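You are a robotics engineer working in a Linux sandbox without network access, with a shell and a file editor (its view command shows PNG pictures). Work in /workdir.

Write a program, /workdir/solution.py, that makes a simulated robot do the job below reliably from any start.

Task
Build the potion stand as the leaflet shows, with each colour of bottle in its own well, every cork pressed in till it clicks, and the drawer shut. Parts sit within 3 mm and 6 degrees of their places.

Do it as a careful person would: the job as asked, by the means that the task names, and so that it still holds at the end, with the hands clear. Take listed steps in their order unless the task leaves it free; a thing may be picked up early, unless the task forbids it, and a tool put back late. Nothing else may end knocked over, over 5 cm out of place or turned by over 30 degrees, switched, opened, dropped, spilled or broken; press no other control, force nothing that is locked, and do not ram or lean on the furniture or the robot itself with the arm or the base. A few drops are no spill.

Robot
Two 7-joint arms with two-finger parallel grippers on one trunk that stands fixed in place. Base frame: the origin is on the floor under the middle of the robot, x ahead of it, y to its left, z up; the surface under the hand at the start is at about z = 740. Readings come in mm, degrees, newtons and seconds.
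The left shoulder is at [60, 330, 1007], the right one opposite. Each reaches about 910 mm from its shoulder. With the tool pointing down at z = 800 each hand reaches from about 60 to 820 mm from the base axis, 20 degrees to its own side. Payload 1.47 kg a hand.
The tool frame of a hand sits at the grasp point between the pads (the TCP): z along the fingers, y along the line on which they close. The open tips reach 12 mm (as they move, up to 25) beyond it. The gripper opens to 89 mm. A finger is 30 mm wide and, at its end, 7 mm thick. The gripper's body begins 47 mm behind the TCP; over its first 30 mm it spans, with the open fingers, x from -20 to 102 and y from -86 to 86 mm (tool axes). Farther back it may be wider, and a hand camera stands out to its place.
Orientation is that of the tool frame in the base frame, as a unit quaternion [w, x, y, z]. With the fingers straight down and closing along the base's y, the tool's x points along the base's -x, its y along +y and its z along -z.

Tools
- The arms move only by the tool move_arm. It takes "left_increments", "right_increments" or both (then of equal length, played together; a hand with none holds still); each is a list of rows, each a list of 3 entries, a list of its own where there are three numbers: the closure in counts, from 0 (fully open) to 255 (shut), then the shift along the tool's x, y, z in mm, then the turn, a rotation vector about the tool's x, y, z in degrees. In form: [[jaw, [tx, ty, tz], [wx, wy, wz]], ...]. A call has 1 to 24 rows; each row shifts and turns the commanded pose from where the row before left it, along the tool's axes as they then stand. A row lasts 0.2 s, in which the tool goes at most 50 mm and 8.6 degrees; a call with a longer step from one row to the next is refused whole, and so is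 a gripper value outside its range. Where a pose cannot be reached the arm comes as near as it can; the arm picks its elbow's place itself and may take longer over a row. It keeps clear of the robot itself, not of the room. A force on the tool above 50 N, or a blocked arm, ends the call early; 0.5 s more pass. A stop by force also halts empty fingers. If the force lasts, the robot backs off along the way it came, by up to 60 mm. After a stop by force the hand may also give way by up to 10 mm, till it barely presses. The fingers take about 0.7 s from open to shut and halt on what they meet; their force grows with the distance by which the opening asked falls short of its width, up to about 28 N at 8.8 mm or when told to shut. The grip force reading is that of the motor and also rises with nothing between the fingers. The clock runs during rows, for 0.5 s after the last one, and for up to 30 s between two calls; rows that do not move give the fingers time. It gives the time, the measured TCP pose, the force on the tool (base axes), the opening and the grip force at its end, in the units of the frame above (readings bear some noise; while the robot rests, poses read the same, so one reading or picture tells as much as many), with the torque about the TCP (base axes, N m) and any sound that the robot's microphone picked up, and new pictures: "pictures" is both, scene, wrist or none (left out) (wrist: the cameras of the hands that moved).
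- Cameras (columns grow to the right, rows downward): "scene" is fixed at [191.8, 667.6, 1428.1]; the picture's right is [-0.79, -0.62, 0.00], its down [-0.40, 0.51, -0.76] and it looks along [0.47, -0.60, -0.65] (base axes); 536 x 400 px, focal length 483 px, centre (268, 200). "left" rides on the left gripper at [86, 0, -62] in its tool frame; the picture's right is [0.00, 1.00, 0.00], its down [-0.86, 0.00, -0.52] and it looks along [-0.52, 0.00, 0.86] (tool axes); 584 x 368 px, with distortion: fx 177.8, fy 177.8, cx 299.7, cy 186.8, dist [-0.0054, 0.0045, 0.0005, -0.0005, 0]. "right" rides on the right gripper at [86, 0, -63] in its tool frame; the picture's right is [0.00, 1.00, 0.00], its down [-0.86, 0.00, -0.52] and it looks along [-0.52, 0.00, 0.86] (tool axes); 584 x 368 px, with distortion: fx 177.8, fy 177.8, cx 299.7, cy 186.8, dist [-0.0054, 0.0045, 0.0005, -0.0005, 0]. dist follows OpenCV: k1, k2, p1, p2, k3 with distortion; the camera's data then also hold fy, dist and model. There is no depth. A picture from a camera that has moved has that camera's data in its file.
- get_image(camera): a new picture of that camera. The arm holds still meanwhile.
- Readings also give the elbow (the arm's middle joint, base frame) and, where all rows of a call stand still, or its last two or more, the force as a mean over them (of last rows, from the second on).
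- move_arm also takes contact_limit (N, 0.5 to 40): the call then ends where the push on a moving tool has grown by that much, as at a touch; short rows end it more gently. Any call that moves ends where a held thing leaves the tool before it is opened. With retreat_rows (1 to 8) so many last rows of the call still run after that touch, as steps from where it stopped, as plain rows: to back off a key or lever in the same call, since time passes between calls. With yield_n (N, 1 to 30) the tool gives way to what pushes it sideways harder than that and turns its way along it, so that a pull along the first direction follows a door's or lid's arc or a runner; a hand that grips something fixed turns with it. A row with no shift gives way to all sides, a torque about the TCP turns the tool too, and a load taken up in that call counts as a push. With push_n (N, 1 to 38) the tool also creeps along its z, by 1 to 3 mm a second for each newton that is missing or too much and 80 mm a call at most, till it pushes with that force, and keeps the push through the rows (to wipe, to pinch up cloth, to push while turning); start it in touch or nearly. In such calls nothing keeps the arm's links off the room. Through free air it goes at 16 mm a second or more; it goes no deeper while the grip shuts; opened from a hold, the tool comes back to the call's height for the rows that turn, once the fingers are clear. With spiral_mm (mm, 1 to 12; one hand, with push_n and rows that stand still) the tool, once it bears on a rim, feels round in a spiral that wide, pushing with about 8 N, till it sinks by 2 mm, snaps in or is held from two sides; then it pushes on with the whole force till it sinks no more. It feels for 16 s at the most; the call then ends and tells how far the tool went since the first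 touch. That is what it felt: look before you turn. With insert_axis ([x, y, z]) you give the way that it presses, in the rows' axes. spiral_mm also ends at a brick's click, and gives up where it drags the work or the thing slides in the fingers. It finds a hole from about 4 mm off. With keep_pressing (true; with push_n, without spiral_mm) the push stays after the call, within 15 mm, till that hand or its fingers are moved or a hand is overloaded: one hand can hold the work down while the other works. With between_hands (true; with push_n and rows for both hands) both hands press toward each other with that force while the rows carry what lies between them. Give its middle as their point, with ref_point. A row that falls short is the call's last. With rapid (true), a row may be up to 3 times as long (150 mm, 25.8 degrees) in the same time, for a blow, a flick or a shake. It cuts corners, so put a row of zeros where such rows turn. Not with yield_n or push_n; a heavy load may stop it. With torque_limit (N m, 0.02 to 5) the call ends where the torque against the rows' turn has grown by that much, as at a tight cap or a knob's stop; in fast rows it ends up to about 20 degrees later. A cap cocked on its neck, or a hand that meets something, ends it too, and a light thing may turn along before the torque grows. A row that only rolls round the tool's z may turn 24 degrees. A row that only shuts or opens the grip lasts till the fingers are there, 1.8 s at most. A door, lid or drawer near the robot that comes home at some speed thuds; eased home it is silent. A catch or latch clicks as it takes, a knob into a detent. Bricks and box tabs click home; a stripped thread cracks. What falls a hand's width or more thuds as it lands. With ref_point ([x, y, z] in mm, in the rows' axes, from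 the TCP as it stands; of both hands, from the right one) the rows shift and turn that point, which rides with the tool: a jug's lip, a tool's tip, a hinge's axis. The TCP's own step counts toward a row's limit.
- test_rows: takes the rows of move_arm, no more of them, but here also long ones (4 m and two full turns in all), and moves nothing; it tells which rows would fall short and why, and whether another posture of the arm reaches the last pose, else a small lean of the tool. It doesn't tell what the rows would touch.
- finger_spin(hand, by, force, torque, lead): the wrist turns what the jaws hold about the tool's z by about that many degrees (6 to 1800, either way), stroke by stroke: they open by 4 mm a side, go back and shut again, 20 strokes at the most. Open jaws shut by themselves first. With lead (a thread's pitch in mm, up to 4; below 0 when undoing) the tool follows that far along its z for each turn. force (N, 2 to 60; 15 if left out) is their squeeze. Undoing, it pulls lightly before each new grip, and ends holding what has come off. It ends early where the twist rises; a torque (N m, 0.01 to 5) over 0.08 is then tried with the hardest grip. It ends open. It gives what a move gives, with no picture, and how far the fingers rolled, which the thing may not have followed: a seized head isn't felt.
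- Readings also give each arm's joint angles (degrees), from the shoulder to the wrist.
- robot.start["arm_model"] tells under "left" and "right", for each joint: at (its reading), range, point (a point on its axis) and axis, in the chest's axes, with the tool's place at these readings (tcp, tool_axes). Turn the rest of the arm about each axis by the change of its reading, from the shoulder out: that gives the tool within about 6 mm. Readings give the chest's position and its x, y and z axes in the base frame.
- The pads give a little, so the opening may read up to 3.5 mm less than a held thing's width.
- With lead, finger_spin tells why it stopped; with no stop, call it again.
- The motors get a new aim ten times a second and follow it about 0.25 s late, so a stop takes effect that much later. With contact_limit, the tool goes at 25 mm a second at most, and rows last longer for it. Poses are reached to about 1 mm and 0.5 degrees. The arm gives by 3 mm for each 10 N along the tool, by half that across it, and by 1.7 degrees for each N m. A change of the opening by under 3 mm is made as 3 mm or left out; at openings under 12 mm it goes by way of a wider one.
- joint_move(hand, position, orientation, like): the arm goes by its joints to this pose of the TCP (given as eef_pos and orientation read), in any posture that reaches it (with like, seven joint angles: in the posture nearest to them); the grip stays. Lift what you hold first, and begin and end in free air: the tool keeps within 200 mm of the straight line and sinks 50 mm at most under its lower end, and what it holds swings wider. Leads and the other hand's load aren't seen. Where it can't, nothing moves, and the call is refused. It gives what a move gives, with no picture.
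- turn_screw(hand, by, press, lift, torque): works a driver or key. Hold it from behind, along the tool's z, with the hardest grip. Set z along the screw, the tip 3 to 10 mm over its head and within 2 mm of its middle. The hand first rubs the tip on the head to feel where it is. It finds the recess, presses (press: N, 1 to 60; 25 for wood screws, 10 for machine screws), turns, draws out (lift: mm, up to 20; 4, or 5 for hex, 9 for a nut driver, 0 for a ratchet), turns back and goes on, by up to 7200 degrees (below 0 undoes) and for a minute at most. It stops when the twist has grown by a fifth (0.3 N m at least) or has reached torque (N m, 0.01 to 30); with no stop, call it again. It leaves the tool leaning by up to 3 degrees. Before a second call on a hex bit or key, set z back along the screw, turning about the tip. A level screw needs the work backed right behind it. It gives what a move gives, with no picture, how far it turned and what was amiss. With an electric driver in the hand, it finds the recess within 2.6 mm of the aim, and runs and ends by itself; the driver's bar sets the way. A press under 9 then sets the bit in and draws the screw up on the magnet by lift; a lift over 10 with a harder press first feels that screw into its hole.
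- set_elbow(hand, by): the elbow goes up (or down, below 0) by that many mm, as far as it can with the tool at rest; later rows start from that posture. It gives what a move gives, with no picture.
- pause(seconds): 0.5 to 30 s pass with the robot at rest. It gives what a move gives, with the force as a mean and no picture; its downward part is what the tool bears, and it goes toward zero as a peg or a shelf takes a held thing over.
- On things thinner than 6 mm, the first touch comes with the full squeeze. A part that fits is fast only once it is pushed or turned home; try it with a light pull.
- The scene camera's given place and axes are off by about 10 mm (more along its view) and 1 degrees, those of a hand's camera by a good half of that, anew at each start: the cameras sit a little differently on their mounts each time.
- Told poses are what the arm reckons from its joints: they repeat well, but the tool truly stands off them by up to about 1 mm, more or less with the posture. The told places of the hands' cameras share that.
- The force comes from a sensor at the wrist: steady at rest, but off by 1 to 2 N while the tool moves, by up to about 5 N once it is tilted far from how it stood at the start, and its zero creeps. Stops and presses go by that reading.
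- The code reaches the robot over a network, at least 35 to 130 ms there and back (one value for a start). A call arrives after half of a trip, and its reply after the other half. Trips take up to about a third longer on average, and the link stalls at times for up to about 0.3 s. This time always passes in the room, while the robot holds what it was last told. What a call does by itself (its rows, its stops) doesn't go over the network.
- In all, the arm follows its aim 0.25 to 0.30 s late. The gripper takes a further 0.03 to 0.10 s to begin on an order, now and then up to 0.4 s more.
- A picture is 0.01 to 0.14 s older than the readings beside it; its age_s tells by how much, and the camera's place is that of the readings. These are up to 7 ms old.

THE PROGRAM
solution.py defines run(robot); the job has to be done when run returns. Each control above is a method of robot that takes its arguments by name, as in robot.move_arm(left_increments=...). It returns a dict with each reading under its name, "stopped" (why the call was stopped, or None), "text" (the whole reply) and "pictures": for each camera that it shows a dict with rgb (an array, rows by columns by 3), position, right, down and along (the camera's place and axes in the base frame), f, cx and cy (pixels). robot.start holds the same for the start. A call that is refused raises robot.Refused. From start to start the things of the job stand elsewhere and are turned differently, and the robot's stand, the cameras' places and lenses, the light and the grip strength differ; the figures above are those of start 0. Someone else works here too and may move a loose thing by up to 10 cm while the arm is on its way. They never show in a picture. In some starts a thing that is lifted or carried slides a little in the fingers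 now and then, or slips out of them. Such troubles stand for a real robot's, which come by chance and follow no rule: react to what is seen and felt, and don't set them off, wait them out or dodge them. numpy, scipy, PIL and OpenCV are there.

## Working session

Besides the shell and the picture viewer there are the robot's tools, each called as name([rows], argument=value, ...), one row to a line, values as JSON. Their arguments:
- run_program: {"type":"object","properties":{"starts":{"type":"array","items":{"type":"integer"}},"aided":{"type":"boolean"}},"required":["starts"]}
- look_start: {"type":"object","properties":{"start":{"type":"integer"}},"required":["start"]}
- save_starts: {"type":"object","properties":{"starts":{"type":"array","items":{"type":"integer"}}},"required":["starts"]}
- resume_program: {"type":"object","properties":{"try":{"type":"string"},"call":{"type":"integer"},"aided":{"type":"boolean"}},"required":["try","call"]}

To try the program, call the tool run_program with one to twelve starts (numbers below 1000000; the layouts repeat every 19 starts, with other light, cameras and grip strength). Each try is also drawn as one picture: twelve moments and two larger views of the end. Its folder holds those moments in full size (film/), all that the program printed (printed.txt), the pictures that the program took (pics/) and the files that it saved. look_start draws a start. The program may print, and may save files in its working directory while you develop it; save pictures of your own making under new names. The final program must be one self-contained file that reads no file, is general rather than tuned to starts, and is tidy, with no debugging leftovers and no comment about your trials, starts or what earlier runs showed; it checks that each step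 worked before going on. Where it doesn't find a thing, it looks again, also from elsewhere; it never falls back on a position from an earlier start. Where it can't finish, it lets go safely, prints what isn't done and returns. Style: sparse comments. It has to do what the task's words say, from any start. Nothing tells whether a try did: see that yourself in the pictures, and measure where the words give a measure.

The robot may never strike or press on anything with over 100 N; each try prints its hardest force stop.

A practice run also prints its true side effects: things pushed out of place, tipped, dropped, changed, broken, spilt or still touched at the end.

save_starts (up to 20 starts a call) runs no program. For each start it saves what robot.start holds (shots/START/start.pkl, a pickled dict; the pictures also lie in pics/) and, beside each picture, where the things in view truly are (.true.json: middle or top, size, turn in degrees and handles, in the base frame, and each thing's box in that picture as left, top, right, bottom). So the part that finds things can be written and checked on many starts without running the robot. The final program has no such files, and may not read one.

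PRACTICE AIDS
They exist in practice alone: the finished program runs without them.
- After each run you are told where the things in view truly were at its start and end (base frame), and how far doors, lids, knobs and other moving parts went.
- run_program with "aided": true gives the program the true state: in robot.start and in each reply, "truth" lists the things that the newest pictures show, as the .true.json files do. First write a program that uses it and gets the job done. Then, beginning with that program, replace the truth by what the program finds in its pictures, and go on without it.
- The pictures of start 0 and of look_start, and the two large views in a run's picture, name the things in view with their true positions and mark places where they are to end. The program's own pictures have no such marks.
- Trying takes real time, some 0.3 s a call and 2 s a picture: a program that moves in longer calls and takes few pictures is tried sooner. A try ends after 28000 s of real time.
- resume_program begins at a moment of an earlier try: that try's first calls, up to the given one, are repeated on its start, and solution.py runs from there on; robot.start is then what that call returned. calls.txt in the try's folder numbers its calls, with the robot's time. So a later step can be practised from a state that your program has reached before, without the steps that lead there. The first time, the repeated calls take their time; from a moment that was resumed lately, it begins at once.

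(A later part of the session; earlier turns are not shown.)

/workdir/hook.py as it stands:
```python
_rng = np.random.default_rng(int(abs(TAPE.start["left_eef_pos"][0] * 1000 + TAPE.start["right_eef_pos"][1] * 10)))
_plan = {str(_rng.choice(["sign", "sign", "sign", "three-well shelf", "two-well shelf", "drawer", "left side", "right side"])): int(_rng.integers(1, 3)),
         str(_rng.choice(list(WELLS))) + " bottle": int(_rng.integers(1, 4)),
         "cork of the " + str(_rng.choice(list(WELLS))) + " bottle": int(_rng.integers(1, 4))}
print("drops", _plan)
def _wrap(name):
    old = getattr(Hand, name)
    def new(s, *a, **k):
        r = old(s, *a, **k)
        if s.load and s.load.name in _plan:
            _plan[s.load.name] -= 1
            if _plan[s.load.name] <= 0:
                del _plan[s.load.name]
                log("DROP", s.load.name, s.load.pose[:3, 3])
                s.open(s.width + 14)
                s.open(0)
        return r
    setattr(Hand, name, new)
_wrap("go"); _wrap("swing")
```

```bash
cd /workdir && mv hook.py hook_off.py && cat src/80_build.py
```

```text
# ---------------------------------------------------------------- the job

WELLS = {"yellow": (14, 20, 78), "pink": (14, -20, 78), "green": (-28, 0, 38), "red": (-28, 36, 38),
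         "blue": (-28, -36, 38)}
TINTS = {"yellow": (0.2, -1.05), "pink": (0.62, 0.3), "red": (1.0, -0.06), "green": (-0.58, -0.78),
         "blue": (-0.27, 0.62)}
WOOD = (0.17, -0.16)
BENCH = np.r_[patch((-260, 110), (-380, 420), 30), patch((130, 200), (220, 420), 30), patch((130, 200), (-380, -220), 30)]

JOINTS = {SIDE: [(-30, 0, -7.5), (32, 0, -7.5)], LOWER_SHELF: [(0, 62, 0), (0, -62, 0)],
          UPPER_SHELF: [(0, 62, 0), (0, -62, 0)], SIGN: [(0, 62, 0), (0, -62, 0)],
          DRAWER: [(23, 58, 16), (23, -58, 16)], BOTTLE: [(0, 0, 0)], CORK: [(0, 0, -8)]}
PLAY = {BASE: (0.5, 0.5, 0.3, 0.05, 0.05, 0.3), SIDE: (0.5, 0.5, 0.3, 0.5, 0.2, 0.4), SIGN: (0.6, 1.5, 0.4, 0.3, 2, 0.4),
        LOWER_SHELF: (0.6, 0.6, 0.3, 0.2, 0.4, 0.4), UPPER_SHELF: (0.6, 0.8, 0.3, 0.2, 0.4, 0.4),
        DRAWER: (1, 0.7, 0.3, 0.2, 0.2, 0.5), BOTTLE: (0.8, 0.9, 0.4, 1.5, 1.5, 0.01), CORK: (1.2, 1.2, 0.7, 1.5, 1.5, 0.01)}


class Builder(World):
    def __init__(self, robot):
        super().__init__(robot)
        self.base = Thing("base", BASE)
        self.sides = [Thing(name, SIDE, (0.27, 0.4), shift(0, y, 0), [self.base], 7.5)
                      for name, y in (("left side", 62), ("right side", -62))]
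        self.shelves = [Thing("three-well shelf", LOWER_SHELF, WOOD, shift(-28, 0, 33.5), self.sides, 12),
                        Thing("two-well shelf", UPPER_SHELF, WOOD, shift(14, 0, 73.5), self.sides, 12)]
        self.sign = Thing("sign", SIGN, (0.085, -0.1), shift(42.5, 0, 138), self.sides, 22)
        self.drawer = Thing("drawer", DRAWER, (-0.35, -0.35), shift(-26.7, 0, 0), self.sides, 46)
        self.bottles = [Thing(f"{colour} bottle", BOTTLE, TINTS[colour], shift(*p), [self.shelves[p[0] > 0]], 6)
                        for colour, p in WELLS.items()]
        self.corks = [Thing(f"cork of the {b.name}", CORK, (0.27, -0.31), b.seat @ shift(z=45.5), [b], 8.2)
                      for b in self.bottles]
        self.parts = [*self.sides, *self.shelves, self.sign, self.drawer, *self.bottles, *self.corks]
        self.things += [self.base, *self.parts]
        self.base.placed = self.base.done = True
        self.stance, self.doubted = None, []

    def calibrate(self):
        self.fingers, views = [], []
        for hand in self.hands:
            fingers = [finger_fit(hand, hand.picture)]
            first = View(hand.picture, hand.mount, joined(hand.own_blockers(hand.pose), self.other(hand).solid()))
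            for opening in (18, 50):
                hand.open(opening)
                fingers.append(finger_fit(hand, self.robot.get_image(camera=hand.side)["pictures"][hand.side]))
            hand.open(89)
            align_camera(hand, fingers)
            self.fingers += fingers
            views.append(first)
        self.board.pose, self.board.lost = find_board(views, 740).pose, False
        homes = [(0, 0, BASE_THICKNESS), (30, 135, 7.5), (30, -135, 7.5), (-145, -260, 9), (-70, -260, 9), (80, -255, 0)]
        for thing, home in zip(self.things[1:], homes):
            thing.pose, thing.lost = self.board.pose @ shift(*home), False

    def take_stock(self):
        views = list(self.survey(carry(self.board.pose, BENCH)))
        known = [t for t in self.things if not t.lost]
        fits = [Fit(t.shape, t.pose, [2, 2, 1, 0.3, 0.3, 0.5], views=views) for t in known]
        Problem(views + [f.views[0] for f in self.fingers], fits + self.fingers, mounts=True).solve((4, 3, 2, 1.5, 1.2))
        for t, f in zip(known, fits):
            t.pose, t.lost = f.pose, bool(t in self.parts and f.support < 0.5)
        log("stock", [round(f.support, 2) for f in fits], self.board.pose[:3, 3])
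        for group in [t for t in self.parts if t.lost and t not in self.corks], self.corks:
            search = Search(self, views, carry(self.board.pose, (-30, 20, 0)), 430)
            for thing in group:
                search.find(thing)
        return views

    def target(self, thing):
        """Where a part belongs, going by the parts that take it."""
        R, p = self.base.pose[:3, :3], thing.seat[:3, 3]
        if len(thing.hosts) == 1:
            host = thing.hosts[0]
            return frame(carry(host.pose @ inv(host.seat), p), R)
        mouth = np.array([-25, 0, 16] if thing is self.drawer else [0, 0, thing.depth])
        left, right = (carry(side.pose, p + mouth) for side in thing.hosts)
        y = unit(np.cross(R[:, 2], np.cross(left - right, R[:, 2])))
        R = np.c_[np.cross(y, R[:, 2]), y, R[:, 2]]
        return frame((left + right) / 2 - R @ mouth, R)

    def goal(self, thing):
        """The pose in which a hand lets a part go, and the way by which it comes there."""
        T = self.target(thing)
        if thing is self.drawer:
            return T @ shift(-26.5, 0, 0.9), -32 * T[:3, 0]
        return T @ shift(z=3.5 * (thing.shape is CORK)), (thing.depth + 12) * UP

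    def stand(self):
        return [t for t in self.things if t.placed]

    def holder(self, thing):
        return next((h for h in self.hands if h.load is thing), None)

    def loose(self):
        return [t for t in self.parts if not t.placed and not t.lost]

    # -------------------------------------------------------------- looking

    def seek(self, thing):
        """Looks for a lost part: round its last place first, then all over the bench."""
        bench, searches = carry(self.board.pose, BENCH), []
        areas = [] if thing.pose is None else [(thing.pose[:3, 3], 110)]
        for centre, half in areas + [(bench.mean(0), 470)]:
            points = patch(span(centre[0], half), span(centre[1], half), 10 + half / 16, self.board.pose[2, 3])
            stages, views = (2, 4, 6) if thing.shape in ROUND else (4,), []
            for view in self.survey(points[points[:, 0] > bench[:, 0].min() - 30], 3.5 if half < 200 else 2.5):
                views.append(view)
                if len(views) in stages and half < 200 and Search(self, views, centre, half + 30).find(thing):
                    return
            searches += [Search(self, views, centre, half + 30)] * bool(views)
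            if views and searches[-1].find(thing):
                return
        if not (searches and searches[0].find(thing, perched=True)):
            thing.pose, thing.tries = None, thing.tries + 9
            raise Trouble(f"the {thing.name} isn't to be found")

    def confirm(self, thing, view):
        """Checks in a close view that a loose part is still there, and brings its pose up to date.

        Less is asked of the view where a part was doubted before and then found in the same place."""
        others, doubts = grown(self.solids([thing]), 1), sum(gap(T, thing.pose)[0] < 4 for T in self.doubted)
        for slack in (1, 4):
            fit = Fit(thing.shape, thing.pose, np.array([1.5 * slack, 1.5 * slack, 0.4, 0.5, 0.5, 3 * slack]))
            if slack > 1:
                fit.scatter([view], others)
            view.wobble = Unknown([0.3, 0.3, 0.3, 0.05, 0.05, 0.05])
            Problem([view], [fit], others).solve()
            log("confirm", fit.support, int(fit.seen), fit.x)
            if fit.support > 0.5 - 0.07 * min(doubts, 3) and fit.seen > 10:
                thing.pose = fit.pose
                return
        self.doubted.append(thing.pose)
        thing.lost = True
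        raise Trouble(f"the {thing.name} isn't where it was")

    def fit_stand(self, views, parts, others):
        """The stand as one rigid body that is level on the mat."""
        shape = compound([(t.shape, t.seat) for t in parts])
        level = shift(*self.base.pose[:2, 3], self.board.pose[2, 3] + BASE_THICKNESS) @ spin("z", yaw_of(self.base.pose))
        tries = []

        def starts():
            yield from ((level, slack) for slack in (1, 3, 9))
            if max(t[0] for t in tries) < 0.5:
                seeds = sweep(views, shape, [level @ spin("z", a) for a in range(-40, 41, 4)], 110, 4, others, 120)
                yield from ((seed, 4) for _, seed in seeds[:3])

        for start, slack in starts():
            fit = Fit(shape, start, [slack, slack, 0.7, 0.1, 0.1, slack / 2])
            for view in views:
                view.wobble = Unknown(np.repeat((0.8, 0.2), 3))
            if slack > 1:
                fit.scatter(views, others)
            Problem(views, [fit], others).solve((4, 3, 2, 1.5, 1.2))
            tries.append((fit.support - 0.005 * slack - 0.1 * (start is not level), fit, [view.wobble for view in views]))
            if fit.support > 0.65:
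                break
        _, fit, wobbles = max(tries, key=lambda t: t[0])
        for view, wobble in zip(views, wobbles):
            view.wobble = wobble
        return fit

    def fit_part(self, views, thing, others):
        """A part near where it is thought to be; in the fingers it may have slid down and turned."""
        hand = self.holder(thing)
        if hand:
            anchor = hand.pose @ shift(z=tip_reach(hand.width) - 8)
            down = -unit(UP - hand.pose[2, 1] * hand.pose[:3, 1])
            fits = [Fit(thing.shape, thing.pose, [1.5, 0.6, 1.5, 1, 3, 1], anchor)]
            fits += [Fit(thing.shape, moved(thing.pose, d * down), [2.5, 0.6, 2.5, 1, 6, 1], anchor) for d in range(0, 26, 5)]
        else:
            free = np.array([1, 0.1, 0, 0, 0, 0.1] if thing is self.drawer else [1.0] * 6)
            fits = [Fit(thing.shape, self.target(thing), 0.1 + slack * free) for slack in (1, 3, 8)]
        for k, fit in enumerate(fits):
            if k:
                fit.scatter(views, others, 4, 200)
            Problem(views, [fit], others, steady=True).solve()
            if fits[0].support > 0.7:
                break
        log("  part", np.array([100 * f.support for f in fits]).astype(int))
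        for fit in fits:
            short = (self.target(thing) - fit.pose)[:3, 3]
            sunk = np.linalg.norm(short) < 40 and short @ unit(self.goal(thing)[1]) > 3.5
            if sunk or (hand and not hand.pinches(placed(thing.shape.boxes, fit.pose))):
                fit.support = 0.0
        return max(fits, key=lambda f: f.support * f.seen / (f.seen + 8) + 0.04 * (f is fits[0])
                   - 0.003 * gap(f.pose, thing.pose)[0])

    def measure(self, thing):
        """Fits the stand part by part, and with it one that is held or was just let go; says if that was seen."""
        views = [self.look(h) for h in self.hands]
        hand, parts = self.holder(thing), [t for t in self.stand() if t is not thing]
        others = grown(self.solids(parts + [thing]), 0.6)
        whole = self.fit_stand(views, parts, joined(others, grown(thing.boxes(), 2)))
        if whole.support < 0.4:
            log("no stand", whole.support, whole.x)
            raise Trouble("the stand isn't where it was")
        for part in parts:
            part.pose = whole.pose @ part.seat
        fit = self.fit_part(views, thing, joined(others, whole.boxes()))
        fits = [Fit(t.shape, t.pose, PLAY[t.shape], t.pose) for t in parts]
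        Problem(views, fits + [fit], others).solve((2, 1.5, 1.2, 1.2))
        log("measure", whole.support, int(whole.seen), fit.support, int(fit.seen), whole.x, untwist(inv(fit.anchor) @ fit.pose @ inv(thing.pose) @ fit.anchor))
        for part, f in zip(parts, fits):
            part.pose = f.pose
        if fit.support < 0.42:
            return False
        thing.pose = fit.pose
        if hand:
            hand.grip = inv(hand.pose) @ thing.pose
        return True

    def watch(self, hand, thing, final=None, afresh=True):
        """Brings a hand's camera to where it best shows a part against its seat.

        If the other hand holds the part, final is that hand's pose at the seat."""
        mate, at = self.other(hand), thing.pose
        pose, obstacles = mate.pose, joined(self.obstacles(), mate.solid())
        hand.open(30)
        if final is not None:
            swept = [placed(mate.boxes(mate.opening + 16, mate.opening), T) for T in (final, final @ shift(z=-45))]
            obstacles = joined(obstacles, *swept)
            pose = moved(final, (self.engagement(thing) + 3) * unit(self.goal(thing)[1]))
            at = pose @ mate.grip
        fits = [Fit(t.shape, T, [3, 3, 3, 2, 2, 2]) for t, T in [(thing, at)] + [(h, h.pose) for h in thing.hosts]]
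        joints = list(zip(carry(at, JOINTS[thing.shape]), fits[1:] * 2))
        weights = np.ones(3) - 0.8 * unit(self.goal(thing)[1]) ** 2 * (final is not None)
        others, own = self.solids([thing, *thing.hosts]), self.lens(mate, pose)
        own.blockers, blockers = mate.own_blockers(pose), placed(mate.boxes(), pose)

        def cost(T):
            lens = self.lens(hand, T)
            lens.blockers = joined(lens.blockers, blockers)
            return 4 * max(0.4, Problem([own, lens], fits, others).doubt(joints, weights))

        best = np.inf, None, None
        if not afresh and self.clearance(hand, hand.q, hand.boxes(), obstacles) > 14:
            best = cost(hand.pose), None, None
        options = self.viewpoints(hand, np.mean([p for p, _ in joints], 0), obstacles, 20)
        options = [(cost(T) + 0.3 + 0.6 * (1 + T[2, 2]), T) for T in options
                   if best[0] > 2.1 and not (afresh and gap(T @ hand.camera, hand.pose @ hand.camera)[0] < 70)
                   and not any(max(gap(T, failed)) < 25 for failed in hand.failures)]
        for least, T in sorted(options, key=lambda o: o[0]):
            q = self.reachable(hand, T, 20, obstacles) if least < best[0] - 0.1 else None
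            if q is not None and least + hand.chain.strain(q)[0] / 3 < best[0] and self.route(hand, T, q):
                best = least + hand.chain.strain(q)[0] / 3, T, q
        log("watch", best[0], best[2])
        if best[1] is not None:
            hand.failures.append(best[1])
            self.travel(hand, *best[1:], may_park=False)
            hand.failures.pop()

    # -------------------------------------------------------------- planning

    def engagement(self, thing):
        """How far the hand carries a part into its seat."""
        return np.linalg.norm(self.goal(thing)[1]) - 12 - 3.5 * (thing.shape is CORK)

    def around_seat(self, thing, ignore=()):
        return self.obstacles([thing, *ignore, *thing.hosts[:thing.shape is CORK]])

    def plan(self, thing, start=None, ignore=()):
        start = thing.pose if start is None else start
        holds = product(self.hands, [grip for grip in GRIPS[thing.shape] if grip.seats])
        return Transfer(holds, thing.shape, start, *self.goal(thing), self.obstacles([thing, *ignore]),
                        self.around_seat(thing, ignore))

    def free_places(self, thing):
        """Yields the poses in which a part can be set down on the mat, place by place; the handiest first."""
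        porch = box((-150, 75), span(0, 95), (0, 50), self.base.pose)
        solids = joined(self.solids([thing]), porch)
< truncated lines 273-358 >
...oal), obstacles) < -0.5:
            raise Trouble(f"the {thing.name} lies otherwise than was thought")
        hand.go(goal @ shift(z=-32))
        if not hand.line(goal, contact_limit=6) and gap(hand.pose, goal)[0] > 4:
            hand.line(goal @ shift(z=-45))
            thing.lost = not self.holder(thing)
            raise Trouble(f"the fingers met something at the {thing.name}")
        hand.open(0)
        log("closed", hand.opening, grip.width, untwist(inv(goal) @ hand.pose), hand.force, *sound(hand))
        if not max(grip.width - 4, 0.3 * grip.width) < hand.opening < grip.width + 2.5:
            hand.open(stance.opening + 4)
            hand.line(goal @ shift(z=-45))
            thing.lost = not self.holder(thing)
            raise Trouble(f"the fingers missed the {thing.name}")
        slip = untwist(inv(correction @ stance.at @ grip.pose) @ hand.pose) * (1, 0, 1, 0, 1, 0)
        thing.pose = hand.pose @ inv(grip.pose @ twist(slip))
        hand.take(thing, grip.seats)

    def hand_over(self, giver):
        """Passes the held part to the other hand; says whether there was a way."""
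        thing, taker, hold = giver.load, self.other(giver), self.held_grip(giver)
        pairs = (meeting(giver, hold, taker, grip, self.board.pose[2, 3], self.obstacles([thing]))
                 for _, grip in self.takers(giver, hold, thing)[:5])
        give, take = next((pair for pair in pairs if pair), (None, None))
        if give is None:
            return False
        log("hand over", tell(give), tell(take), take.grip.seats)
        self.approach(give, give.pose, give.q[0])
        self.stance = take
        taker.open(take.opening)
        self.travel(taker, take.off, take.q[1], may_park=False)
        fit = self.fit_part([self.look(h) for h in self.hands], thing, self.solids([thing]))
        log("held", fit.support, untwist(inv(thing.pose) @ fit.pose))
        if fit.support > 0.42:
            thing.pose, giver.grip = fit.pose, inv(giver.pose) @ fit.pose
        self.grasp(thing, take, thing.pose @ inv(take.at), giver.solid())
        self.release(give)
        return True

    def release(self, stance):
        hand = stance.hand
        hand.let_go()
        hand.open(max(stance.opening, hand.opening + 4))
        hand.go(hand.aimed @ shift(z=-45), 10)

    def set_down(self, stance):
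        hand, thing = stance.hand, stance.hand.load
        log("set down", tell(stance), stance.at[:3, 3])
        goal = moved(stance.at @ inv(hand.grip), stance.rise * UP)
        self.approach(stance, moved(goal, stance.way), stance.q[2])
        hand.line(moved(goal, -3 * UP), 2.5, contact_limit=2.5)
        self.release(stance)
        thing.lost = True

    def drag(self, thing):
        """Draws a part that no grip reaches toward free room, under the shut fingertips; says if there was a way."""
        boxes, solids, obstacles = thing.boxes(), self.solids([thing]), self.obstacles([thing])
        above = corners(boxes).mean(0) + 200 * UP
        top = above - min(200, first_hit(above, -UP[None], boxes)[0]) * UP

        def room(way):
            gaps = [box_gap(placed(boxes, frame(way * t)), solids) for t in (0.15, 0.4, 0.7, 1)]
            return gaps[-1] + 3 * min(0, *gaps) + min(0, carry(inv(self.board.pose), top + way)[0] + 170)

        for way in sorted([turn("z", a) @ (45, 0, 0) for a in range(0, 360, 15)], key=room, reverse=True)[:6]:
            options = [Stance(hand, touch, frame(top), way, obstacles, [2]) for hand, touch in product(self.hands, TOUCHES)]
            _, stance = best_stance(options)
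            if stance and room(way) > 0:
                hand = stance.hand
                log("drag", thing.name, tell(stance), top, way, room(way))
                hand.open(0)
                self.approach(stance, stance.off, stance.q[1])
                self.confirm(thing, self.look(hand))
                thing.lost = True
                if not hand.line(moved(stance.pose, -5 * UP), 3, contact_limit=2):
                    hand.line(moved(hand.aimed, -2.3 * UP))
                    hand.line(moved(hand.aimed, way), 1.9, contact_limit=7)
                hand.go(hand.aimed @ shift(z=-45))
                return True
        return False

    def insert(self, stance):
        """Lines the held part up by eye, then feels for its seat with light touches."""
        hand, thing = stance.hand, stance.hand.load
        log("insert", tell(stance))
        variant, out, engaged = inv(self.goal(thing)[0]) @ stance.at, unit(stance.way), self.engagement(thing)

        def final():
            return self.goal(thing)[0] @ variant @ inv(hand.grip)

        before = moved(final(), stance.way)
        higher = self.straight(hand, stance.q[2], before, moved(before, 15 * UP), hand.boxes(), stance.obstacles, 0)
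        self.approach(stance, *((before, stance.q[2]) if higher is None else (moved(before, 15 * UP), higher)))
        for attempt in range(6):
            if attempt % 2 == 0:
                self.watch(self.other(hand), thing, final(), afresh=attempt > 0)
            if not self.measure(thing):
                self.watch(self.other(hand), thing, final())
                self.measure(thing)
            for _ in range(3):
                if box_gap(placed(hand.boxes(), final()), self.around_seat(thing)) < -1:
                    raise Trouble(f"the {thing.name} has shifted too far in the fingers")
                hover = moved(final(), (engaged + 4) * out)
                distance, angle = gap(hand.pose, hover)
                if distance < 2.5 and angle < 1.5:
                    break
                if distance > 45:
                    raise Trouble("the stand has been moved")
                if distance > 8:
                    hand.go(moved(hover, 7 * out), 5, contact_limit=6)
                hand.line(hover, 3, contact_limit=4)
                self.measure(thing)
            if self.feel(hand, final(), out, engaged, attempt):
                if not self.measure(thing) or self.deep_enough(thing, inv(variant), out):
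                    return
            hand.go(moved(hand.aimed, (engaged + 4 - (hand.aimed - final())[:3, 3] @ out) * out), 5)
        raise Trouble(f"the {thing.name} won't go in")

    def deep_enough(self, thing, variant, out):
        short = (carry(thing.pose @ variant, JOINTS[thing.shape]) - carry(self.goal(thing)[0], JOINTS[thing.shape])) @ out
        log("short", short)
        return short.max() < 3

    def feel(self, hand, goal, out, level, attempt):
        """Light touches on a widening spiral; whatever depth one of them gains is kept for the next."""
        thing = hand.load
        part, top = goal @ hand.grip, level
        for k in range(6):
            radius, angle = (0.22 + 0.07 * attempt) * np.sqrt(k), 2.4 * (k + 6 * attempt)
            a, b, c = radius * np.array([np.cos(angle), np.sin(angle), 0.5 * np.sin(2.2 * angle)])
            nudged = part @ twist((0, a, b / 2, 0, 0, 0) if thing is self.drawer else (a, b, 0, 0, 0, c)) @ inv(hand.grip)
            hand.go(moved(nudged, (level + 3) * out))
            if hand.line(moved(nudged, 1.0 * out), 0.95, contact_limit=2 if thing is self.drawer else 3):
                hand.line(moved(nudged, -1.5 * out), 1, contact_limit=5)
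            log("peck", untwist(inv(part) @ thing.pose), hand.force, bool(hand.stopped), *sound(hand))
            level = min(top, (hand.pose[:3, 3] - goal[:3, 3]) @ out)
            if level < min(2.2, top - 1):
                return True
        return False

    def shove(self, thing, out, room):
        """Pushes a part home with the shut fingers; says if it clicked."""
        options = [s for hand, grip in product(self.hands, PUSHES[thing.shape])
                   for s in stances(hand, grip, thing.shape, self.target(thing), room * out, self.around_seat(thing), [2])]
        _, stance = best_stance(options, 4)
        if stance is None:
            raise Trouble(f"no way to push the {thing.name}")
        hand, clicks = stance.hand, stance.hand.clicks
        log("shove", tell(stance))
        hand.open(0)
        self.approach(stance, moved(stance.pose, room * out), stance.q[2])
        if thing is self.drawer:
            hand.line(moved(stance.pose, -0.7 * out), 2, contact_limit=10)
            log("pushed", hand.pose[:3, 3] - stance.pose[:3, 3], hand.force, hand.stopped, sound(hand))
        elif not hand.line(moved(stance.pose, -6 * out), 2, contact_limit=3) and gap(hand.pose, stance.pose)[0] < 7:
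            log("touch", hand.pose[:3, 3] - stance.pose[:3, 3], hand.force, sound(hand))
            hand.press(-out, 46)
        hand.go(moved(stance.pose, 12 * out))
        hand.go(hand.aimed @ shift(z=-35))
        hand.open(30)
        return hand.clicks > clicks

    # -------------------------------------------------------------- the steps

    def move_aside(self, thing):
        detour = self.detour(thing)
        if detour:
            self.pick(thing, detour.pick)
            self.set_down(detour.put)
        return detour is not None

    @staticmethod
    def held_grip(hand):
        return Grip(inv(hand.grip) @ shift(z=tip_reach(hand.width)), hand.width, 0, hand.seats)

    def carry_on(self, hand):
        """Seats the held part; if this grip won't do for that, hands it over or sets it down."""
        thing = hand.load
        _, put = best_stance(stances(hand, self.held_grip(hand), thing.shape, *self.goal(thing),
                                     self.around_seat(thing), (9, 4)))
        if put and hand.seats:
            self.seat(thing, put)
        elif thing.shape in ROUND:
            self.put_away(hand)
        elif not self.hand_over(hand):
            self.seat(thing, put) if put else self.put_away(hand)

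    def fetch(self, thing):
        """Picks a loose part up, or first moves what hinders that."""
        hindering = self.in_the_way(thing) + (self.shut_in() if thing.shape not in ROUND else [])
        for other in hindering:
            if other.moves < 3 and (self.move_aside(other) or (other.shape is CORK and self.drag(other))):
                other.moves += 1
                return
        plan = self.plan(thing)
        if plan.pick:
            self.pick(thing, plan.pick)
            self.seat(thing, plan.put)
            return
        if (thing.shape in ROUND or (thing is self.drawer and thing.pose[2, 2] > 0.95)) and self.move_aside(thing):
            return
        stance = None if thing.shape in ROUND else self.relay(thing)
        if stance:
            self.pick(thing, stance)
        elif thing.shape is BOTTLE or not self.drag(thing):
            near = sorted([(box_gap(t.boxes(), thing.boxes(), 60), t) for t in self.loose() if t is not thing], key=lambda n: n[0])
            if not any(self.move_aside(t) for distance, t in near[:2] if distance < 60):
                thing.lost, thing.tries = True, thing.tries + 6
                raise Trouble(f"no grip for the {thing.name}")

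    def advance(self, thing):
        """Takes a part one stage nearer to its seat."""
        holder = next((h for h in self.hands if h.load), None)
        if holder:
            return self.carry_on(holder) if holder.load is thing else self.put_away(holder)
        if thing.placed:
            return self.settle(thing)
        if thing.shape is CORK:
            self.choose_cork(thing)
        missing = [t for t in self.parts if t.lost and t.pose is not None] or [thing] * thing.lost
        return self.seek(missing[0]) if missing else self.fetch(thing)

    def choose_cork(self, cork):
        """Any cork fits any bottle: takes the handiest of those that lie about."""
        corks = [c for c in self.loose() if c.shape is CORK]
        if corks:
            best = min(corks, key=lambda c: self.plan(cork, c.pose, [c]).cost)
            cork.pose, cork.lost, best.pose, best.lost = best.pose, best.lost, cork.pose, cork.lost

    def put_away(self, hand):
        """Sets the held part down as it rests best, or else just as it is held."""
        thing, obstacles = hand.load, self.obstacles([hand.load])
        places, lowest = list(self.free_places(thing)), corners(thing.boxes()).min(0)[2]
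        height = self.board.pose[2, 3] + 0.5 + thing.pose[2, 3] - lowest
        as_held = [frame((*poses[0][:2, 3], height), thing.pose[:3, :3]) for poses in places]
        twins = [spin("z", a) for a in range(0, 360, 30 if thing.shape in ROUND else 360)]
        groups = [[pose @ twin for pose in poses for twin in twins] for poses in places] + [as_held]
        for rises, poses in product(((0, 1.5, 4), (10, 25)), groups):
            options = [Stance(hand, self.held_grip(hand), at, 30 * UP, obstacles, (9, 4), rises) for at in poses]
            _, stance = best_stance(options)
            if stance:
                return self.set_down(stance)
        raise Trouble(f"no place to set the {thing.name} down")

    def seat(self, thing, stance):
        self.insert(stance)
        self.release(stance)
        thing.pose, thing.placed = self.goal(thing)[0], True

    def sits(self, thing):
        error = untwist(inv(self.target(thing)) @ thing.pose)
        log("sits", thing.name, error)
        return np.linalg.norm(error[:3]) < 2.2 and np.linalg.norm(error[3:5]) < 5

    def settle(self, thing):
        """Pushes a part home where it needs that, and checks that it sits."""
        if thing is self.drawer:
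            self.shove(thing, -self.base.pose[:3, 0], 36)
        if thing.shape is CORK and self.shove(thing, UP, 14):
            thing.pose, thing.done = self.target(thing), True
            return
        for hand in None, *self.hands:
            if hand:
                self.watch(hand, thing)
            seen = self.measure(thing)
            if seen and self.sits(thing):
                thing.done = thing.shape is not CORK
                thing.tries += 4 * (not thing.done)
                return
        thing.placed, thing.lost = seen and thing is self.drawer, not seen
        raise Trouble(f"the {thing.name} doesn't sit right")

    def finish(self, thing):
        while not thing.done and thing.tries < 30 and all(host.done for host in thing.hosts):
            thing.tries, self.stance = thing.tries + 1, None
            try:
                self.advance(thing)
            except Trouble as trouble:
                print(trouble)
                log("TROUBLE", trouble)
                thing.tries += 1
                if self.stance:
                    self.stance.hand.failures.append(self.stance.pose)

    def build(self):
        self.calibrate()
        self.take_stock()
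        for thing in self.parts:
            self.finish(thing)
        for hand in self.hands:
            if hand.load:
                with suppress(Trouble):
                    self.put_away(hand)
        self.park(*self.hands, *self.hands)
        print("not done:", [t.name for t in self.parts if not t.done])


def run(robot):
    Builder(robot).build()
```

```bash
cd /workdir && cat src/10_kin.py src/20_shape.py src/40_kit.py harness.py
```

```text
from contextlib import suppress
from functools import cache, cached_property
from itertools import islice, product

import cv2
import numpy as np
from scipy.spatial.transform import Rotation


# ---------------------------------------------------------------- frames

def turn(axis, degrees):
    v = np.eye(3)["xyz".index(axis)] if isinstance(axis, str) else np.asarray(axis, float)
    return Rotation.from_rotvec(v * np.radians(degrees)).as_matrix()


def frame(p=(0, 0, 0), R=None):
    T = np.eye(4)
    T[:3, 3] = p
    if R is not None:
        T[:3, :3] = R
    return T


def shift(x=0.0, y=0.0, z=0.0):
    return frame((x, y, z))


def spin(axis, degrees):
    return frame(R=turn(axis, degrees))


def inv(T):
    return frame(-T[:3, :3].T @ T[:3, 3], T[:3, :3].T)


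def carry(T, P):
    return np.asarray(P, float) @ T[:3, :3].T + T[:3, 3]


def twist(x):
    return frame(x[:3], Rotation.from_rotvec(np.radians(x[3:6])).as_matrix())


def untwist(T):
    return np.r_[T[:3, 3], np.degrees(Rotation.from_matrix(T[:3, :3]).as_rotvec())]


def gap(A, B):
    d = untwist(inv(A) @ B)
    return np.linalg.norm(d[:3]), np.linalg.norm(d[3:])


def blend(A, B, t):
    return A @ twist(untwist(inv(A) @ B) * t)


def unit(v):
    v = np.asarray(v, float)
    return v / np.maximum(np.linalg.norm(v, axis=-1, keepdims=True), 1e-9)


def yaw_of(T):
    return np.degrees(np.arctan2(T[1, 0], T[0, 0]))


def aim(heading=0.0, pitch=0.0, roll=0.0):
    """Tool pointing down, its camera looking along heading, the fingers swung forward by pitch."""
    return spin("z", heading) @ spin("y", -pitch) @ spin("x", roll) @ np.diag([-1.0, 1, -1, 1])


# ---------------------------------------------------------------- arm kinematics

class Chain:
    def __init__(self, start, side):
        m = start["arm_model"][side]
        chest = frame(start["chest position"], np.array(start["chest axes"]).T)
        self.zero = np.array(m["at"])
        self.low, self.high = np.array(m["range"]).T
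        self.points = carry(chest, m["point"])
        self.axes = unit(np.array(m["axis"]) @ chest[:3, :3].T)
        self.tool = chest @ frame(m["tcp"], Rotation.from_matrix(np.array(m["tool_axes"]).T).as_matrix())
        self.cross = [np.cross(np.eye(3), a) for a in self.axes]

    def forward(self, q):
        """Tool poses, joint points and joint axes for rows of joint angles."""
        angle = np.radians(np.atleast_2d(q) - self.zero)[..., None, None]
        R, p = np.eye(3)[None], np.zeros((len(angle), 3))
        points, axes = np.empty((2, len(angle), 7, 3))
        for j, K in enumerate(self.cross):
            points[:, j], axes[:, j] = R @ self.points[j] + p, R @ self.axes[j]
            R = R @ (np.eye(3) + np.sin(angle[:, j]) * K + (1 - np.cos(angle[:, j])) * (K @ K))
            p = points[:, j] - R @ self.points[j]
        T = np.tile(np.eye(4), (len(angle), 1, 1))
        T[:, :3, :3], T[:, :3, 3] = R @ self.tool[:3, :3], R @ self.tool[:3, 3] + p
        return T, points, axes

    def solve(self, goal, q, rounds=40, upright=0.0, margin=6.0):
        """Damped least squares from the seeds q; upright draws the elbow to the top."""
        q = np.array(np.atleast_2d(q), float)
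        goal = np.broadcast_to(goal, (len(q), 4, 4))
        low, high = self.low + margin, self.high - margin
        for k in range(rounds + 1):
            T, points, axes = self.forward(q)
            spun = Rotation.from_matrix(goal[:, :3, :3] @ T[:, :3, :3].transpose(0, 2, 1)).as_rotvec()
            e = np.c_[(goal[:, :3, 3] - T[:, :3, 3]) / 300, spun]
            miss = np.linalg.norm(e, axis=1)
            if k == rounds or (not upright and miss.max() < 1e-3):
                return q, miss < 4e-3
            J = np.concatenate([np.cross(axes, T[:, None, :3, 3] - points) / 300, axes], 2)
            e *= np.minimum(1, 0.5 / np.maximum(miss, 1e-9))[:, None]
            want = np.zeros_like(q)
            if k < rounds - 6:
                want[:, 2] = -upright * np.radians(q[:, 2])
            for _ in range(2):
                rest = e - np.einsum("nji,nj->ni", J, want)
                normal = J.transpose(0, 2, 1) @ J + (1e-4 + 0.02 * np.minimum(miss, 0.5))[:, None, None] * np.eye(6)
                step = want + (J @ np.linalg.solve(normal, rest[..., None]))[..., 0]
                stuck = ((q <= low) & (step < 0)) | ((q >= high) & (step > 0))
                if not stuck.any():
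                    break
                J, want = J * ~stuck[..., None], want * ~stuck
            q = np.clip(q + np.degrees(step), low, high)

    def postures(self, goal):
        """Joint angles that reach goal, the most natural first."""
        d = goal[:3, 3] - 200 * goal[:3, 2] - self.points[0]
        bearing = np.degrees(np.arctan2(d[1], d[0])) * self.axes[0, 2]
        seeds = [[bearing, 5, 0, 100, j5, j6, j7] for j7 in (-150, -50, 50, 150)
                 for j5, j6 in ((0, 80), (70, 70), (-70, 70), (0, -40))]
        q, ok = self.solve(goal, seeds, upright=0.5)
        q = q[ok]
        q = q[np.argsort(self.strain(q))]
        keep = [i for i in range(len(q)) if i == 0 or np.abs(q[:i] - q[i]).max(1).min() > 15]
        return q[keep]

    def strain(self, q):
        q = np.atleast_2d(q)
        near_limit = np.maximum(0, 20 - np.minimum(q - self.low, self.high - q)).sum(1)
        straight = np.maximum(0, 35 - q[:, 3]) + np.maximum(0, 20 - np.abs(q[:, 5]))
        return np.abs(q[:, 2]) / 30 + np.abs(q[:, 4]) / 120 + (near_limit + straight) / 15


# ---------------------------------------------------------------- solids

def box(x, y, z, T=np.eye(4)):
    """One oriented box as rows: three axes, the centre, the half sizes."""
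    low, high = np.sort([x, y, z], axis=1).T
    return placed(np.vstack([np.eye(3), (low + high) / 2, (high - low) / 2])[None], T)


def placed(boxes, T):
    out = boxes.copy()
    out[:, :4] = boxes[:, :4] @ T[:3, :3].T
    out[:, 3] += T[:3, 3]
    return out


def grown(boxes, by):
    out = boxes.copy()
    out[:, 4] = np.maximum(out[:, 4] + by, 0.05)
    return out


def joined(*boxes):
    return np.concatenate([np.zeros((0, 5, 3)), *boxes])


def drum(r, z, T=np.eye(4)):
    return joined(*[box((-r, r), (-0.41 * r, 0.41 * r), z, T @ spin("z", a)) for a in (0, 45, 90, 135)])


def corners(boxes):
    signs = np.array(list(product((-1, 1), repeat=3)))
    return (boxes[:, None, 3] + (signs * boxes[:, None, 4]) @ boxes[:, :3]).reshape(-1, 3)


def first_hit(origin, rays, boxes):
    """How far along each ray, in ray lengths, it enters the nearest box."""
    if not len(boxes):
        return np.full(len(rays), np.inf)
    if len(rays) > 2000:
        return np.concatenate([first_hit(origin, rays[i:i + 2000], boxes) for i in range(0, len(rays), 2000)])
    o = np.einsum("mij,mj->im", boxes[:, :3], origin - boxes[:, 3])
    near, far = 0.0, np.inf
    for k in range(3):
        d = 1 / (rays @ boxes[:, k].T + 1e-12)
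        middle, half = -o[k] * d, boxes[:, 4, k] * np.abs(d)
        near, far = np.maximum(near, middle - half), np.minimum(far, middle + half)
    return np.where(near < far, near, np.inf).min(1)


def point_gaps(P, boxes):
    axes = boxes[:, :3].transpose(1, 0, 2)
    d = np.abs(P @ axes.transpose(0, 2, 1) - (axes * boxes[:, 3]).sum(2)[:, None]) - boxes[:, 4].T[:, None]
    return np.sqrt((np.maximum(d, 0) ** 2).sum(0)) + np.minimum(d.max(0), 0)


def box_gap(A, B, enough=30.0):
    """The least distance between two sets of boxes along their separating axes."""
    i, j = np.nonzero(point_gaps(A[:, 3], B) - np.linalg.norm(A[:, 4], axis=1)[:, None] < enough)
    a, b = A[i], B[j]
    R = np.einsum("nik,njk->ijn", a[:, :3], b[:, :3], order="C")
    t = np.einsum("nik,nk->in", a[:, :3], b[:, 3] - a[:, 3], order="C")[:, None]
    S, p, q, u, v = np.abs(R), a[:, 4].T[:, None], b[:, 4].T, [1, 2, 0], [2, 0, 1]
    faces = np.maximum(np.abs(t[:, 0]) - p[:, 0] - (S * q).sum(1), np.abs((t * R).sum(0)) - q - (S * p).sum(0))
    skew = np.abs(t[v] * R[u] - t[u] * R[v]) - p[u] * S[v] - p[v] * S[u] - q[u] * S[:, v] - q[v] * S[:, u]
    skew = np.where(S < 0.99999, skew / np.sqrt(np.maximum(1 - R * R, 1e-9)), -np.inf)
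    return np.maximum(faces.max(0), skew.max((0, 1))).min(initial=enough)


def rectangle(x, y):
    return [(x[0], y[0]), (x[1], y[0]), (x[1], y[1]), (x[0], y[1])]


def circle(x, y, r, n=24):
    return [(x + r * np.cos(a), y + r * np.sin(a)) for a in np.arange(n) * 2 * np.pi / n]


class Shape:
    """Edge samples for the cameras, and boxes for occlusion and clearance.

    A sample holds a point, its step along the edge and the normals of the two faces that meet there.
    Its style: drawn as an outline only; brighter than what lies behind; first face brighter than the second.
    """

    def __init__(self, *boxes):
        self.samples, self.styles, self.boxes = np.zeros((0, 4, 3)), np.zeros((0, 3)), joined(*boxes)

    def edge(self, a, b, n1, n2, style=(0, 0, 0), T=np.eye(4), pitch=3.0):
        a, b = np.asarray(a, float), np.asarray(b, float)
        n = max(1, int(np.linalg.norm(b - a) / pitch + 0.3))
        rows = np.array([[a + (b - a) * (i + 0.5) / n, (b - a) / n, n1, n2] for i in range(n)]) @ T[:3, :3].T
        rows[:, 0] += T[:3, 3]
        self.samples = np.concatenate([self.samples, rows])
        self.styles = np.concatenate([self.styles, np.tile(style, (n, 1))])

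    def rim(self, outline, z, up=1, style=(0, 0, 0), T=np.eye(4)):
        """A loop of edges round a face; anticlockwise for a solid, clockwise for a hole. With no up it is painted."""
        for a, b in zip(outline, outline[1:] + outline[:1]):
            wall = unit((b[1] - a[1], a[0] - b[0], 0))
            self.edge((*a, z), (*b, z), (0, 0, up) if up else wall, wall, style, T)

    def prism(self, outline, z, style=(0, 0, 0), T=np.eye(4)):
        self.rim(outline, z[0], -1, style, T)
        self.rim(outline, z[1], 1, style, T)
        for a, b, c in zip(outline[-1:] + outline[:-1], outline, outline[1:] + outline[:1]):
            n1, n2 = unit((b[1] - a[1], a[0] - b[0], 0)), unit((c[1] - b[1], b[0] - c[0], 0))
            if np.cross(n1, n2)[2] > 0.5:
                self.edge((*b, z[0]), (*b, z[1]), n1, n2, (0, style[1], 0), T)

    def lathe(self, profile, marks=(), T=np.eye(4), n=24):
        """A solid of revolution from (radius, height) pairs; marks are painted rings."""
        profile = np.array(profile, float)
        slope = np.diff(profile, axis=0)
        normals = unit(np.c_[slope[:, 1], -slope[:, 0]])
        half = np.pi / n

        def at(rz, a):
            return rz[0] * np.cos(a), rz[0] * np.sin(a), rz[1]

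        for a in np.arange(n) * 2 * half:
            for p, q, m in zip(profile, profile[1:], normals):
                if abs(m[0]) > 0.3:
                    self.edge(at(p, a), at(q, a), at(m, a - half), at(m, a + half), (1, 0, 0), T)
            rings = list(zip(profile[1:], normals, normals[1:])) + [(p, (1, 0), (1, 0)) for p in marks]
            for p, m1, m2 in rings:
                smooth = 0.7 < np.dot(m1, m2) < 1
                chord = (p[0] / np.cos(half), p[1])
                self.edge(at(chord, a - half), at(chord, a + half), at(m1, a), at(m2, a), (smooth, 0, 0), T)


def compound(parts):
    """One rigid shape out of (shape, pose) pairs."""
    s = Shape(*[placed(shape.boxes, T) for shape, T in parts])
    s.samples = np.concatenate([shape.samples @ T[:3, :3].T + np.outer((1, 0, 0, 0), T[:3, 3]) for shape, T in parts])
    s.styles = np.concatenate([shape.styles for shape, _ in parts])
    return s


# ---------------------------------------------------------------- the kit and the gripper, in mm
# Each part's frame is upright as in the finished stand: x to the back, y to the left.

XZ = frame(R=[[1, 0, 0], [0, 0, -1], [0, 1, 0]])
YZ = frame(R=[[0, 0, 1], [1, 0, 0], [0, 1, 0]])
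HOLE = (0, 1, 1)
MAT_THICKNESS = 6.0
MAT_SPAN = (-200, 320), (-360, 360)
BASE_THICKNESS = 13.6


def span(middle, half):
    return middle - half, middle + half


def make_board():
    """The mat with the leaflet and the holders; the origin is on the mat, under the base's place."""
    leaflet = shift(122.2, 0, 5.3) @ spin("y", 30)
    s = Shape(box((0, 4), span(0, 210), (-3, 296), leaflet), box((122, 300), span(0, 210), (0, 4)))
    s.rim(rectangle((-198.6, 318.5), span(0, 358.7)), 0)
    s.rim(rectangle(span(0, 210), (0, 294))[::-1], 0, -1, T=leaflet @ YZ)
    for y in (-135, 135):
        s.prism(rectangle(span(30, 56.2), span(y, 9.2)), (0, 19.5))
        s.boxes = joined(s.boxes, box(span(30, 56.2), span(y, 9.2), (0, 19.5)))
    for x, y in ((-145, 80), (-145, 140), (-152, 245), (-145, 300), (-90, 290)):
        s.rim(rectangle(span(x, 11), span(y, 11)), 6, 1, HOLE)
        s.rim(rectangle(span(x, 5), span(y, 5))[::-1], 6, 1, HOLE)
        walls = [box((5, 11), span(0, 11), (0, 6), shift(x, y) @ spin("z", a)) for a in range(0, 360, 90)]
        s.boxes = joined(s.boxes, *walls)
    for k in (-1, 1):
        rails = [box(span(x, 25), span(45 * k - 260, 5), (0, 13)) for x in (-145, -70)]
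        s.boxes = joined(s.boxes, *rails, box(span(80, 8), span(36 * k - 255, 7), (0, 10)))
    return s


def make_base():
    s = Shape(box(span(0, 60), span(0, 85), (-BASE_THICKNESS, 0)), box((-3.5, 1), span(0, 50), (0, 8)))
    s.prism(rectangle(span(0, 60), span(0, 85)), (-13.3, 0), (0, -1, 0))
    for y, x in product((-62, 62), (span(-30, 7.35), span(32, 13.3))):
        s.rim(rectangle(x, span(y, 3.3))[::-1], 0, 1, HOLE)
    return s


def make_side():
    blocks = [((-50, 50), (0, 34)), ((-37, -23), (-7.5, 5)), ((19, 45), (-7.5, 5)), ((-35, -21), (0, 46)),
              ((-6, 50), (0, 74)), ((7, 21), (0, 86)), ((35, 50), (0, 148)), ((35, 41), (0, 160)),
              ((44, 50), (0, 160))]
    s = Shape(*[box(x, (-3, 3), z) for x, z in blocks])
    s.prism([(-49.8, 0), (-36.9, 0), (-36.9, -7.5), (-23.1, -7.5), (-23.1, 0), (19, 0), (19, -7.5), (45, -7.5),
             (45, 0), (49.8, 0), (49.8, 159.9), (44.4, 159.9), (44.4, 147.8), (40.6, 147.8), (40.6, 159.9),
             (35.2, 159.9), (35.2, 73.8), (20.8, 73.8), (20.8, 85.8), (7.2, 85.8), (7.2, 73.8), (-5.7, 73.8),
             (-5.7, 33.7), (-21.2, 33.7), (-21.2, 45.8), (-34.8, 45.8), (-34.8, 33.7), (-49.8, 33.7)],
            (-2.85, 2.85), T=XZ)
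    return s


def make_shelf(wells):
    s = Shape(box(span(0, 19), span(0, 75), (0, 10)))
    s.prism(rectangle(span(0, 19.1), span(0, 75)), (0.6, 10), (0, 0, 1))
    for y in (-62, 62):
        s.rim(rectangle(span(0, 7.2), span(y, 3.15))[::-1], 10, 1, HOLE)
    for y in wells:
        s.rim(circle(0, y, 12.42)[::-1], 10, 1, HOLE)
    return s


def make_sign():
    blocks = [((-75, 75), (10, 26)), ((-58, 58), (0, 26)), ((-75, -66), (0, 26)), ((66, 75), (0, 26)),
              ((-34, 34), (0, 34.5)), ((-14, 14), (0, 39.5))]
    s = Shape(*[box((-1.5, 1.5), y, z) for y, z in blocks])
    notches = [p for y in (-62, 62) for p in ((y - 3.4, 0), (y - 3.4, 9.9), (y + 3.4, 9.9), (y + 3.4, 0))]
    arch = [(y, np.sqrt(108 ** 2 - y * y) - 67.8) for y in np.linspace(53.6, -53.6, 13)]
    s.prism([(-74.9, 0), *notches, (74.9, 0), (74.9, 26), *arch, (-74.9, 26)], (-1.5, 1.5), T=YZ)
    return s


def make_drawer():
    x, y, z, knob = span(0, 23), span(0, 58.3), (0, 32), shift(-23, 0, 16.2) @ spin("y", -90)
    walls = [b for k in (-1, 1) for b in (box(span(21 * k, 2), y, z), box(x, span(56.3 * k, 2), z))]
    s = Shape(box(x, y, (0, 3)), *walls, drum(5.7, (5.6, 13.7), knob))
    s.prism(rectangle(span(0, 22.9), span(0, 58.15)), (0, 31.7))
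    s.rim(rectangle(span(0, 22.9), span(0, 58.15)), 4.2, 0)
    s.rim(rectangle(span(0, 19.05), span(0, 54.3))[::-1], 31.7, 1, (0, 0, 1))
    s.lathe([(0, 5.6), (6.15, 5.6), (6.15, 13.7), (0, 13.7)], T=knob, n=16)
    return s


def make_bottle():
    s = Shape(drum(11.2, (0, 28)), drum(9.3, (0, 32)), drum(7.1, (0, 45.5)))
    s.lathe([(0, 0.6), (11.6, 0.6), (11.6, 26.9), (10.85, 30.1), (7.6, 34.7), (7.6, 45.5), (4.75, 45.5),
             (4.75, 45.4)], [(11.6, 16.2), (11.6, 21.7)])
    return s


def make_cork():
    s = Shape(drum(7.0, (0, 12.6)), drum(4.4, (-8.2, 1)))
    s.lathe([(0, -8.2), (3.5, -8.2), (4.6, -6.7), (4.6, 0), (7.3, 0), (7.3, 12.5), (0, 12.5)])
    return s


BOARD, BASE, SIDE, SIGN = make_board(), make_base(), make_side(), make_sign()
DRAWER, BOTTLE, CORK = make_drawer(), make_bottle(), make_cork()
LOWER_SHELF, UPPER_SHELF = make_shelf((-36, 0, 36)), make_shelf((-20, 20))
ROUND, SHELVES = (BOTTLE, CORK), (LOWER_SHELF, UPPER_SHELF)


def tip_reach(opening):
    return np.sqrt(55 ** 2 - (opening / 2 - 9) ** 2) - 30.04


def finger_edges(opening):
    s = Shape()
    for k in (-1, 1):
        T = shift(0, k * opening / 2, tip_reach(opening)) @ np.diag([1.0, k, 1, 1])
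        dark = (1, -1, 0)
        s.edge((15.15, 2.5, -2.03), (15.15, 5, -2.03), (1, 0, 0), (0, 0, 1), dark, T, 0.6)
        if opening > 30:
            s.edge((-15.3, 0.23, -38), (-15.3, 0.23, -5), (0, -1, 0), (-1, 0, 0), dark, T)
            s.edge((-10, 0.18, -1.07), (10, 0.18, -1.07), (0, -1, 0), (0, 0, 1), dark, T)
        else:
            s.edge((7.94, 9, -11.9), (7.94, 11.5, -11.9), (1, 0, 0), (0, 0, 1), dark, T, 0.6)
        if opening < 60:
            s.edge((17.75, 6.02, -12), (17.75, 6.02, -4), (1, 0, 0), (0, 1, 0), dark, T, 2)
            s.edge((10.66, 12.5, -36), (10.66, 12.5, -18), (1, 0, 0), (0, 1, 0), dark, T, 2)
    return s


@cache
def finger_boxes(opening, narrowest=None):
    """The fingers and their links, swept from one opening to a narrower one."""
    narrowest = opening if narrowest is None else narrowest
    a, b = narrowest / 2, opening / 2
    near, far = sorted((tip_reach(opening), tip_reach(narrowest)))
    return joined(*[box(span(0, x), (k * inner, k * outer), (near - back, far - front)) for k in (-1, 1)
                    for x, inner, outer, back, front in ((15.3, a, b + 7, 45, 0), (11, a, b + 13, 45, 12),
                                                         (19, a, b + 27, 65, 38), (19, a, min(b + 52, 86), 100, 56))])


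PALM = joined(box(span(0, 29), span(0, 52), (-95, -42)), box(span(0, 38), span(0, 46), (-185, -95)))
WRIST = joined(PALM, box(span(0, 40), span(0, 40), (-290, -185)), box((-58, -30), span(0, 16), (-117, -78)),
               box((70, 111), span(0, 17), (-97, -55)), box((35, 85), span(0, 12), (-122, -85)))


# ================= development harness (not part of the final program)
import pickle as _pk, json as _js, os as _os, time as _tm, copy as _cp, traceback as _tb
np.set_printoptions(precision=2, suppress=True, linewidth=170, legacy="1.25")
def _pack(r):
    if not isinstance(r, dict) or not r.get('pictures'): return r
    return dict(r, pictures={k: dict(p, rgb=cv2.imencode('.png', p['rgb'])[1]) for k, p in r['pictures'].items()})
def _unpack(r):
    if not isinstance(r, dict) or not r.get('pictures'): return r
    return dict(r, pictures={k: dict(p, rgb=cv2.imdecode(p['rgb'], 1)) for k, p in r['pictures'].items()})
def _load(path):
    out = []
    with open(path + '/log.pkl', 'rb') as f:
        while True:
            try: out.append(_pk.load(f))
            except Exception: return out
class EndOfLog(BaseException): pass
class _Refused(Exception): pass
class Tape:
    """Replays a log up to a call, then goes on with the live robot, recording."""
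    def __init__(s, robot=None, path=None, upto=None):
        s.robot, s.n, s.clock = robot, 0, 0
        s.Refused = robot.Refused if robot else _Refused
        s.old = _load(path) if path else []
        if upto is not None: s.old = s.old[:upto + 1]
        s.start = _unpack(s.old[0]) if s.old else robot.start
        s.f = open('log.pkl', 'wb') if robot else None
        s.put(_pack(s.start))
    def put(s, x):
        if s.f: _pk.dump(x, s.f); s.f.flush()
    def __getattr__(s, name):
        def call(**kw):
            s.n += 1
            if s.n < len(s.old):
                nm, k0, r = s.old[s.n]
                if nm != name or k0.get('hand', k0.get('camera')) != kw.get('hand', kw.get('camera')): raise EndOfLog(f'call {s.n}: log has {nm}, program wants {name}')
                s.put((nm, k0, r)); r = _unpack(r)
            elif s.robot is None: raise EndOfLog(f'end of log at {s.n}')
            else:
                try: r = getattr(s.robot, name)(**kw)
                except s.Refused as e: r = str(e)
                s.put((name, kw, _pack(r)))
            if isinstance(r, str): raise s.Refused(r)
            s.clock = r.get('clock', s.clock)
            return r
        return call
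import builtins as _bi
TAPE = None
def print(*a, **k):
    _bi.print(f'[{TAPE.n} {TAPE.clock:.0f}s]' if TAPE else '', *[round(float(x), 2) if isinstance(x, (float, np.floating)) else x for x in a], flush=True, **k)
_LOG = None
def log(*a):
    global _LOG
    f = lambda x: round(float(x), 2) if isinstance(x, (float, np.floating)) else x.round(1) if isinstance(x, np.ndarray) else x
    if TAPE and TAPE.robot:
        _LOG = _LOG or open('trace.txt', 'w')
        _bi.print(f'[{TAPE.n} {TAPE.clock:.0f}s]', *map(f, a), file=_LOG, flush=True)
    else: _bi.print(*map(f, a))
def sound(hand):
    return [l for l in hand.text.splitlines() if not l.startswith(("left", "right", "chest", "clock", "stopped in row"))]
def tell(s):
    z = s.pose[:3, 2]
    return f"{s.hand.side[0]} tilt{np.degrees(np.arccos(min(1, -z[2]))):.0f} az{np.degrees(np.arctan2(z[1], z[0])):.0f} cam{s.pose[2, 0]:.1f} room{s.room:.1f} +{s.opening - s.grip.width:.0f}"
_run = run
def run(robot):
    global TAPE
    cfg = _js.load(open('/workdir/devcfg.json'))
    resumed = robot.start.get('clock', 0) > 0
    TAPE = Tape(robot, '/workdir/runs/' + cfg['try'] if resumed else None, cfg['call'] if resumed else None)
    if _os.path.exists('/workdir/hook.py'): exec(open('/workdir/hook.py').read(), globals())
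    t = _tm.time()
    try: _run(TAPE)
    except BaseException: _bi.print(_tb.format_exc())
    print('real time', _tm.time() - t, 'cpu', _tm.process_time())
_views = []
_om, _ol = Builder.measure, World.look
def _look(s, h):
    v = _ol(s, h); _views.append(v); del _views[:-2]
    _snap(s, 'look', h.side, _state(s), [])
    return v
def _state(s): return [(t.name, None if t.pose is None else t.pose.copy(), t.lost, t.placed) for t in s.things]
def _snap(s, kind, name, pre, wob):
    if TAPE and TAPE.robot:
        with open('states.pkl', 'ab') as f:
            _pk.dump(dict(kind=kind, n=TAPE.n, thing=name, pre=pre, post=_state(s), wob=wob, white=[h.white for h in s.hands],
                          hands=[(h.pose, h.q, h.opening, h.mount.x, h.load and h.load.name, h.width) for h in s.hands]), f)
def _measure(s, thing, *a, **k):
    pre = _state(s)
    try: return _om(s, thing, *a, **k)
    finally: _snap(s, 'measure', thing and thing.name, pre, [v.wobble.x for v in _views])
World.look, Builder.measure = _look, _measure
```

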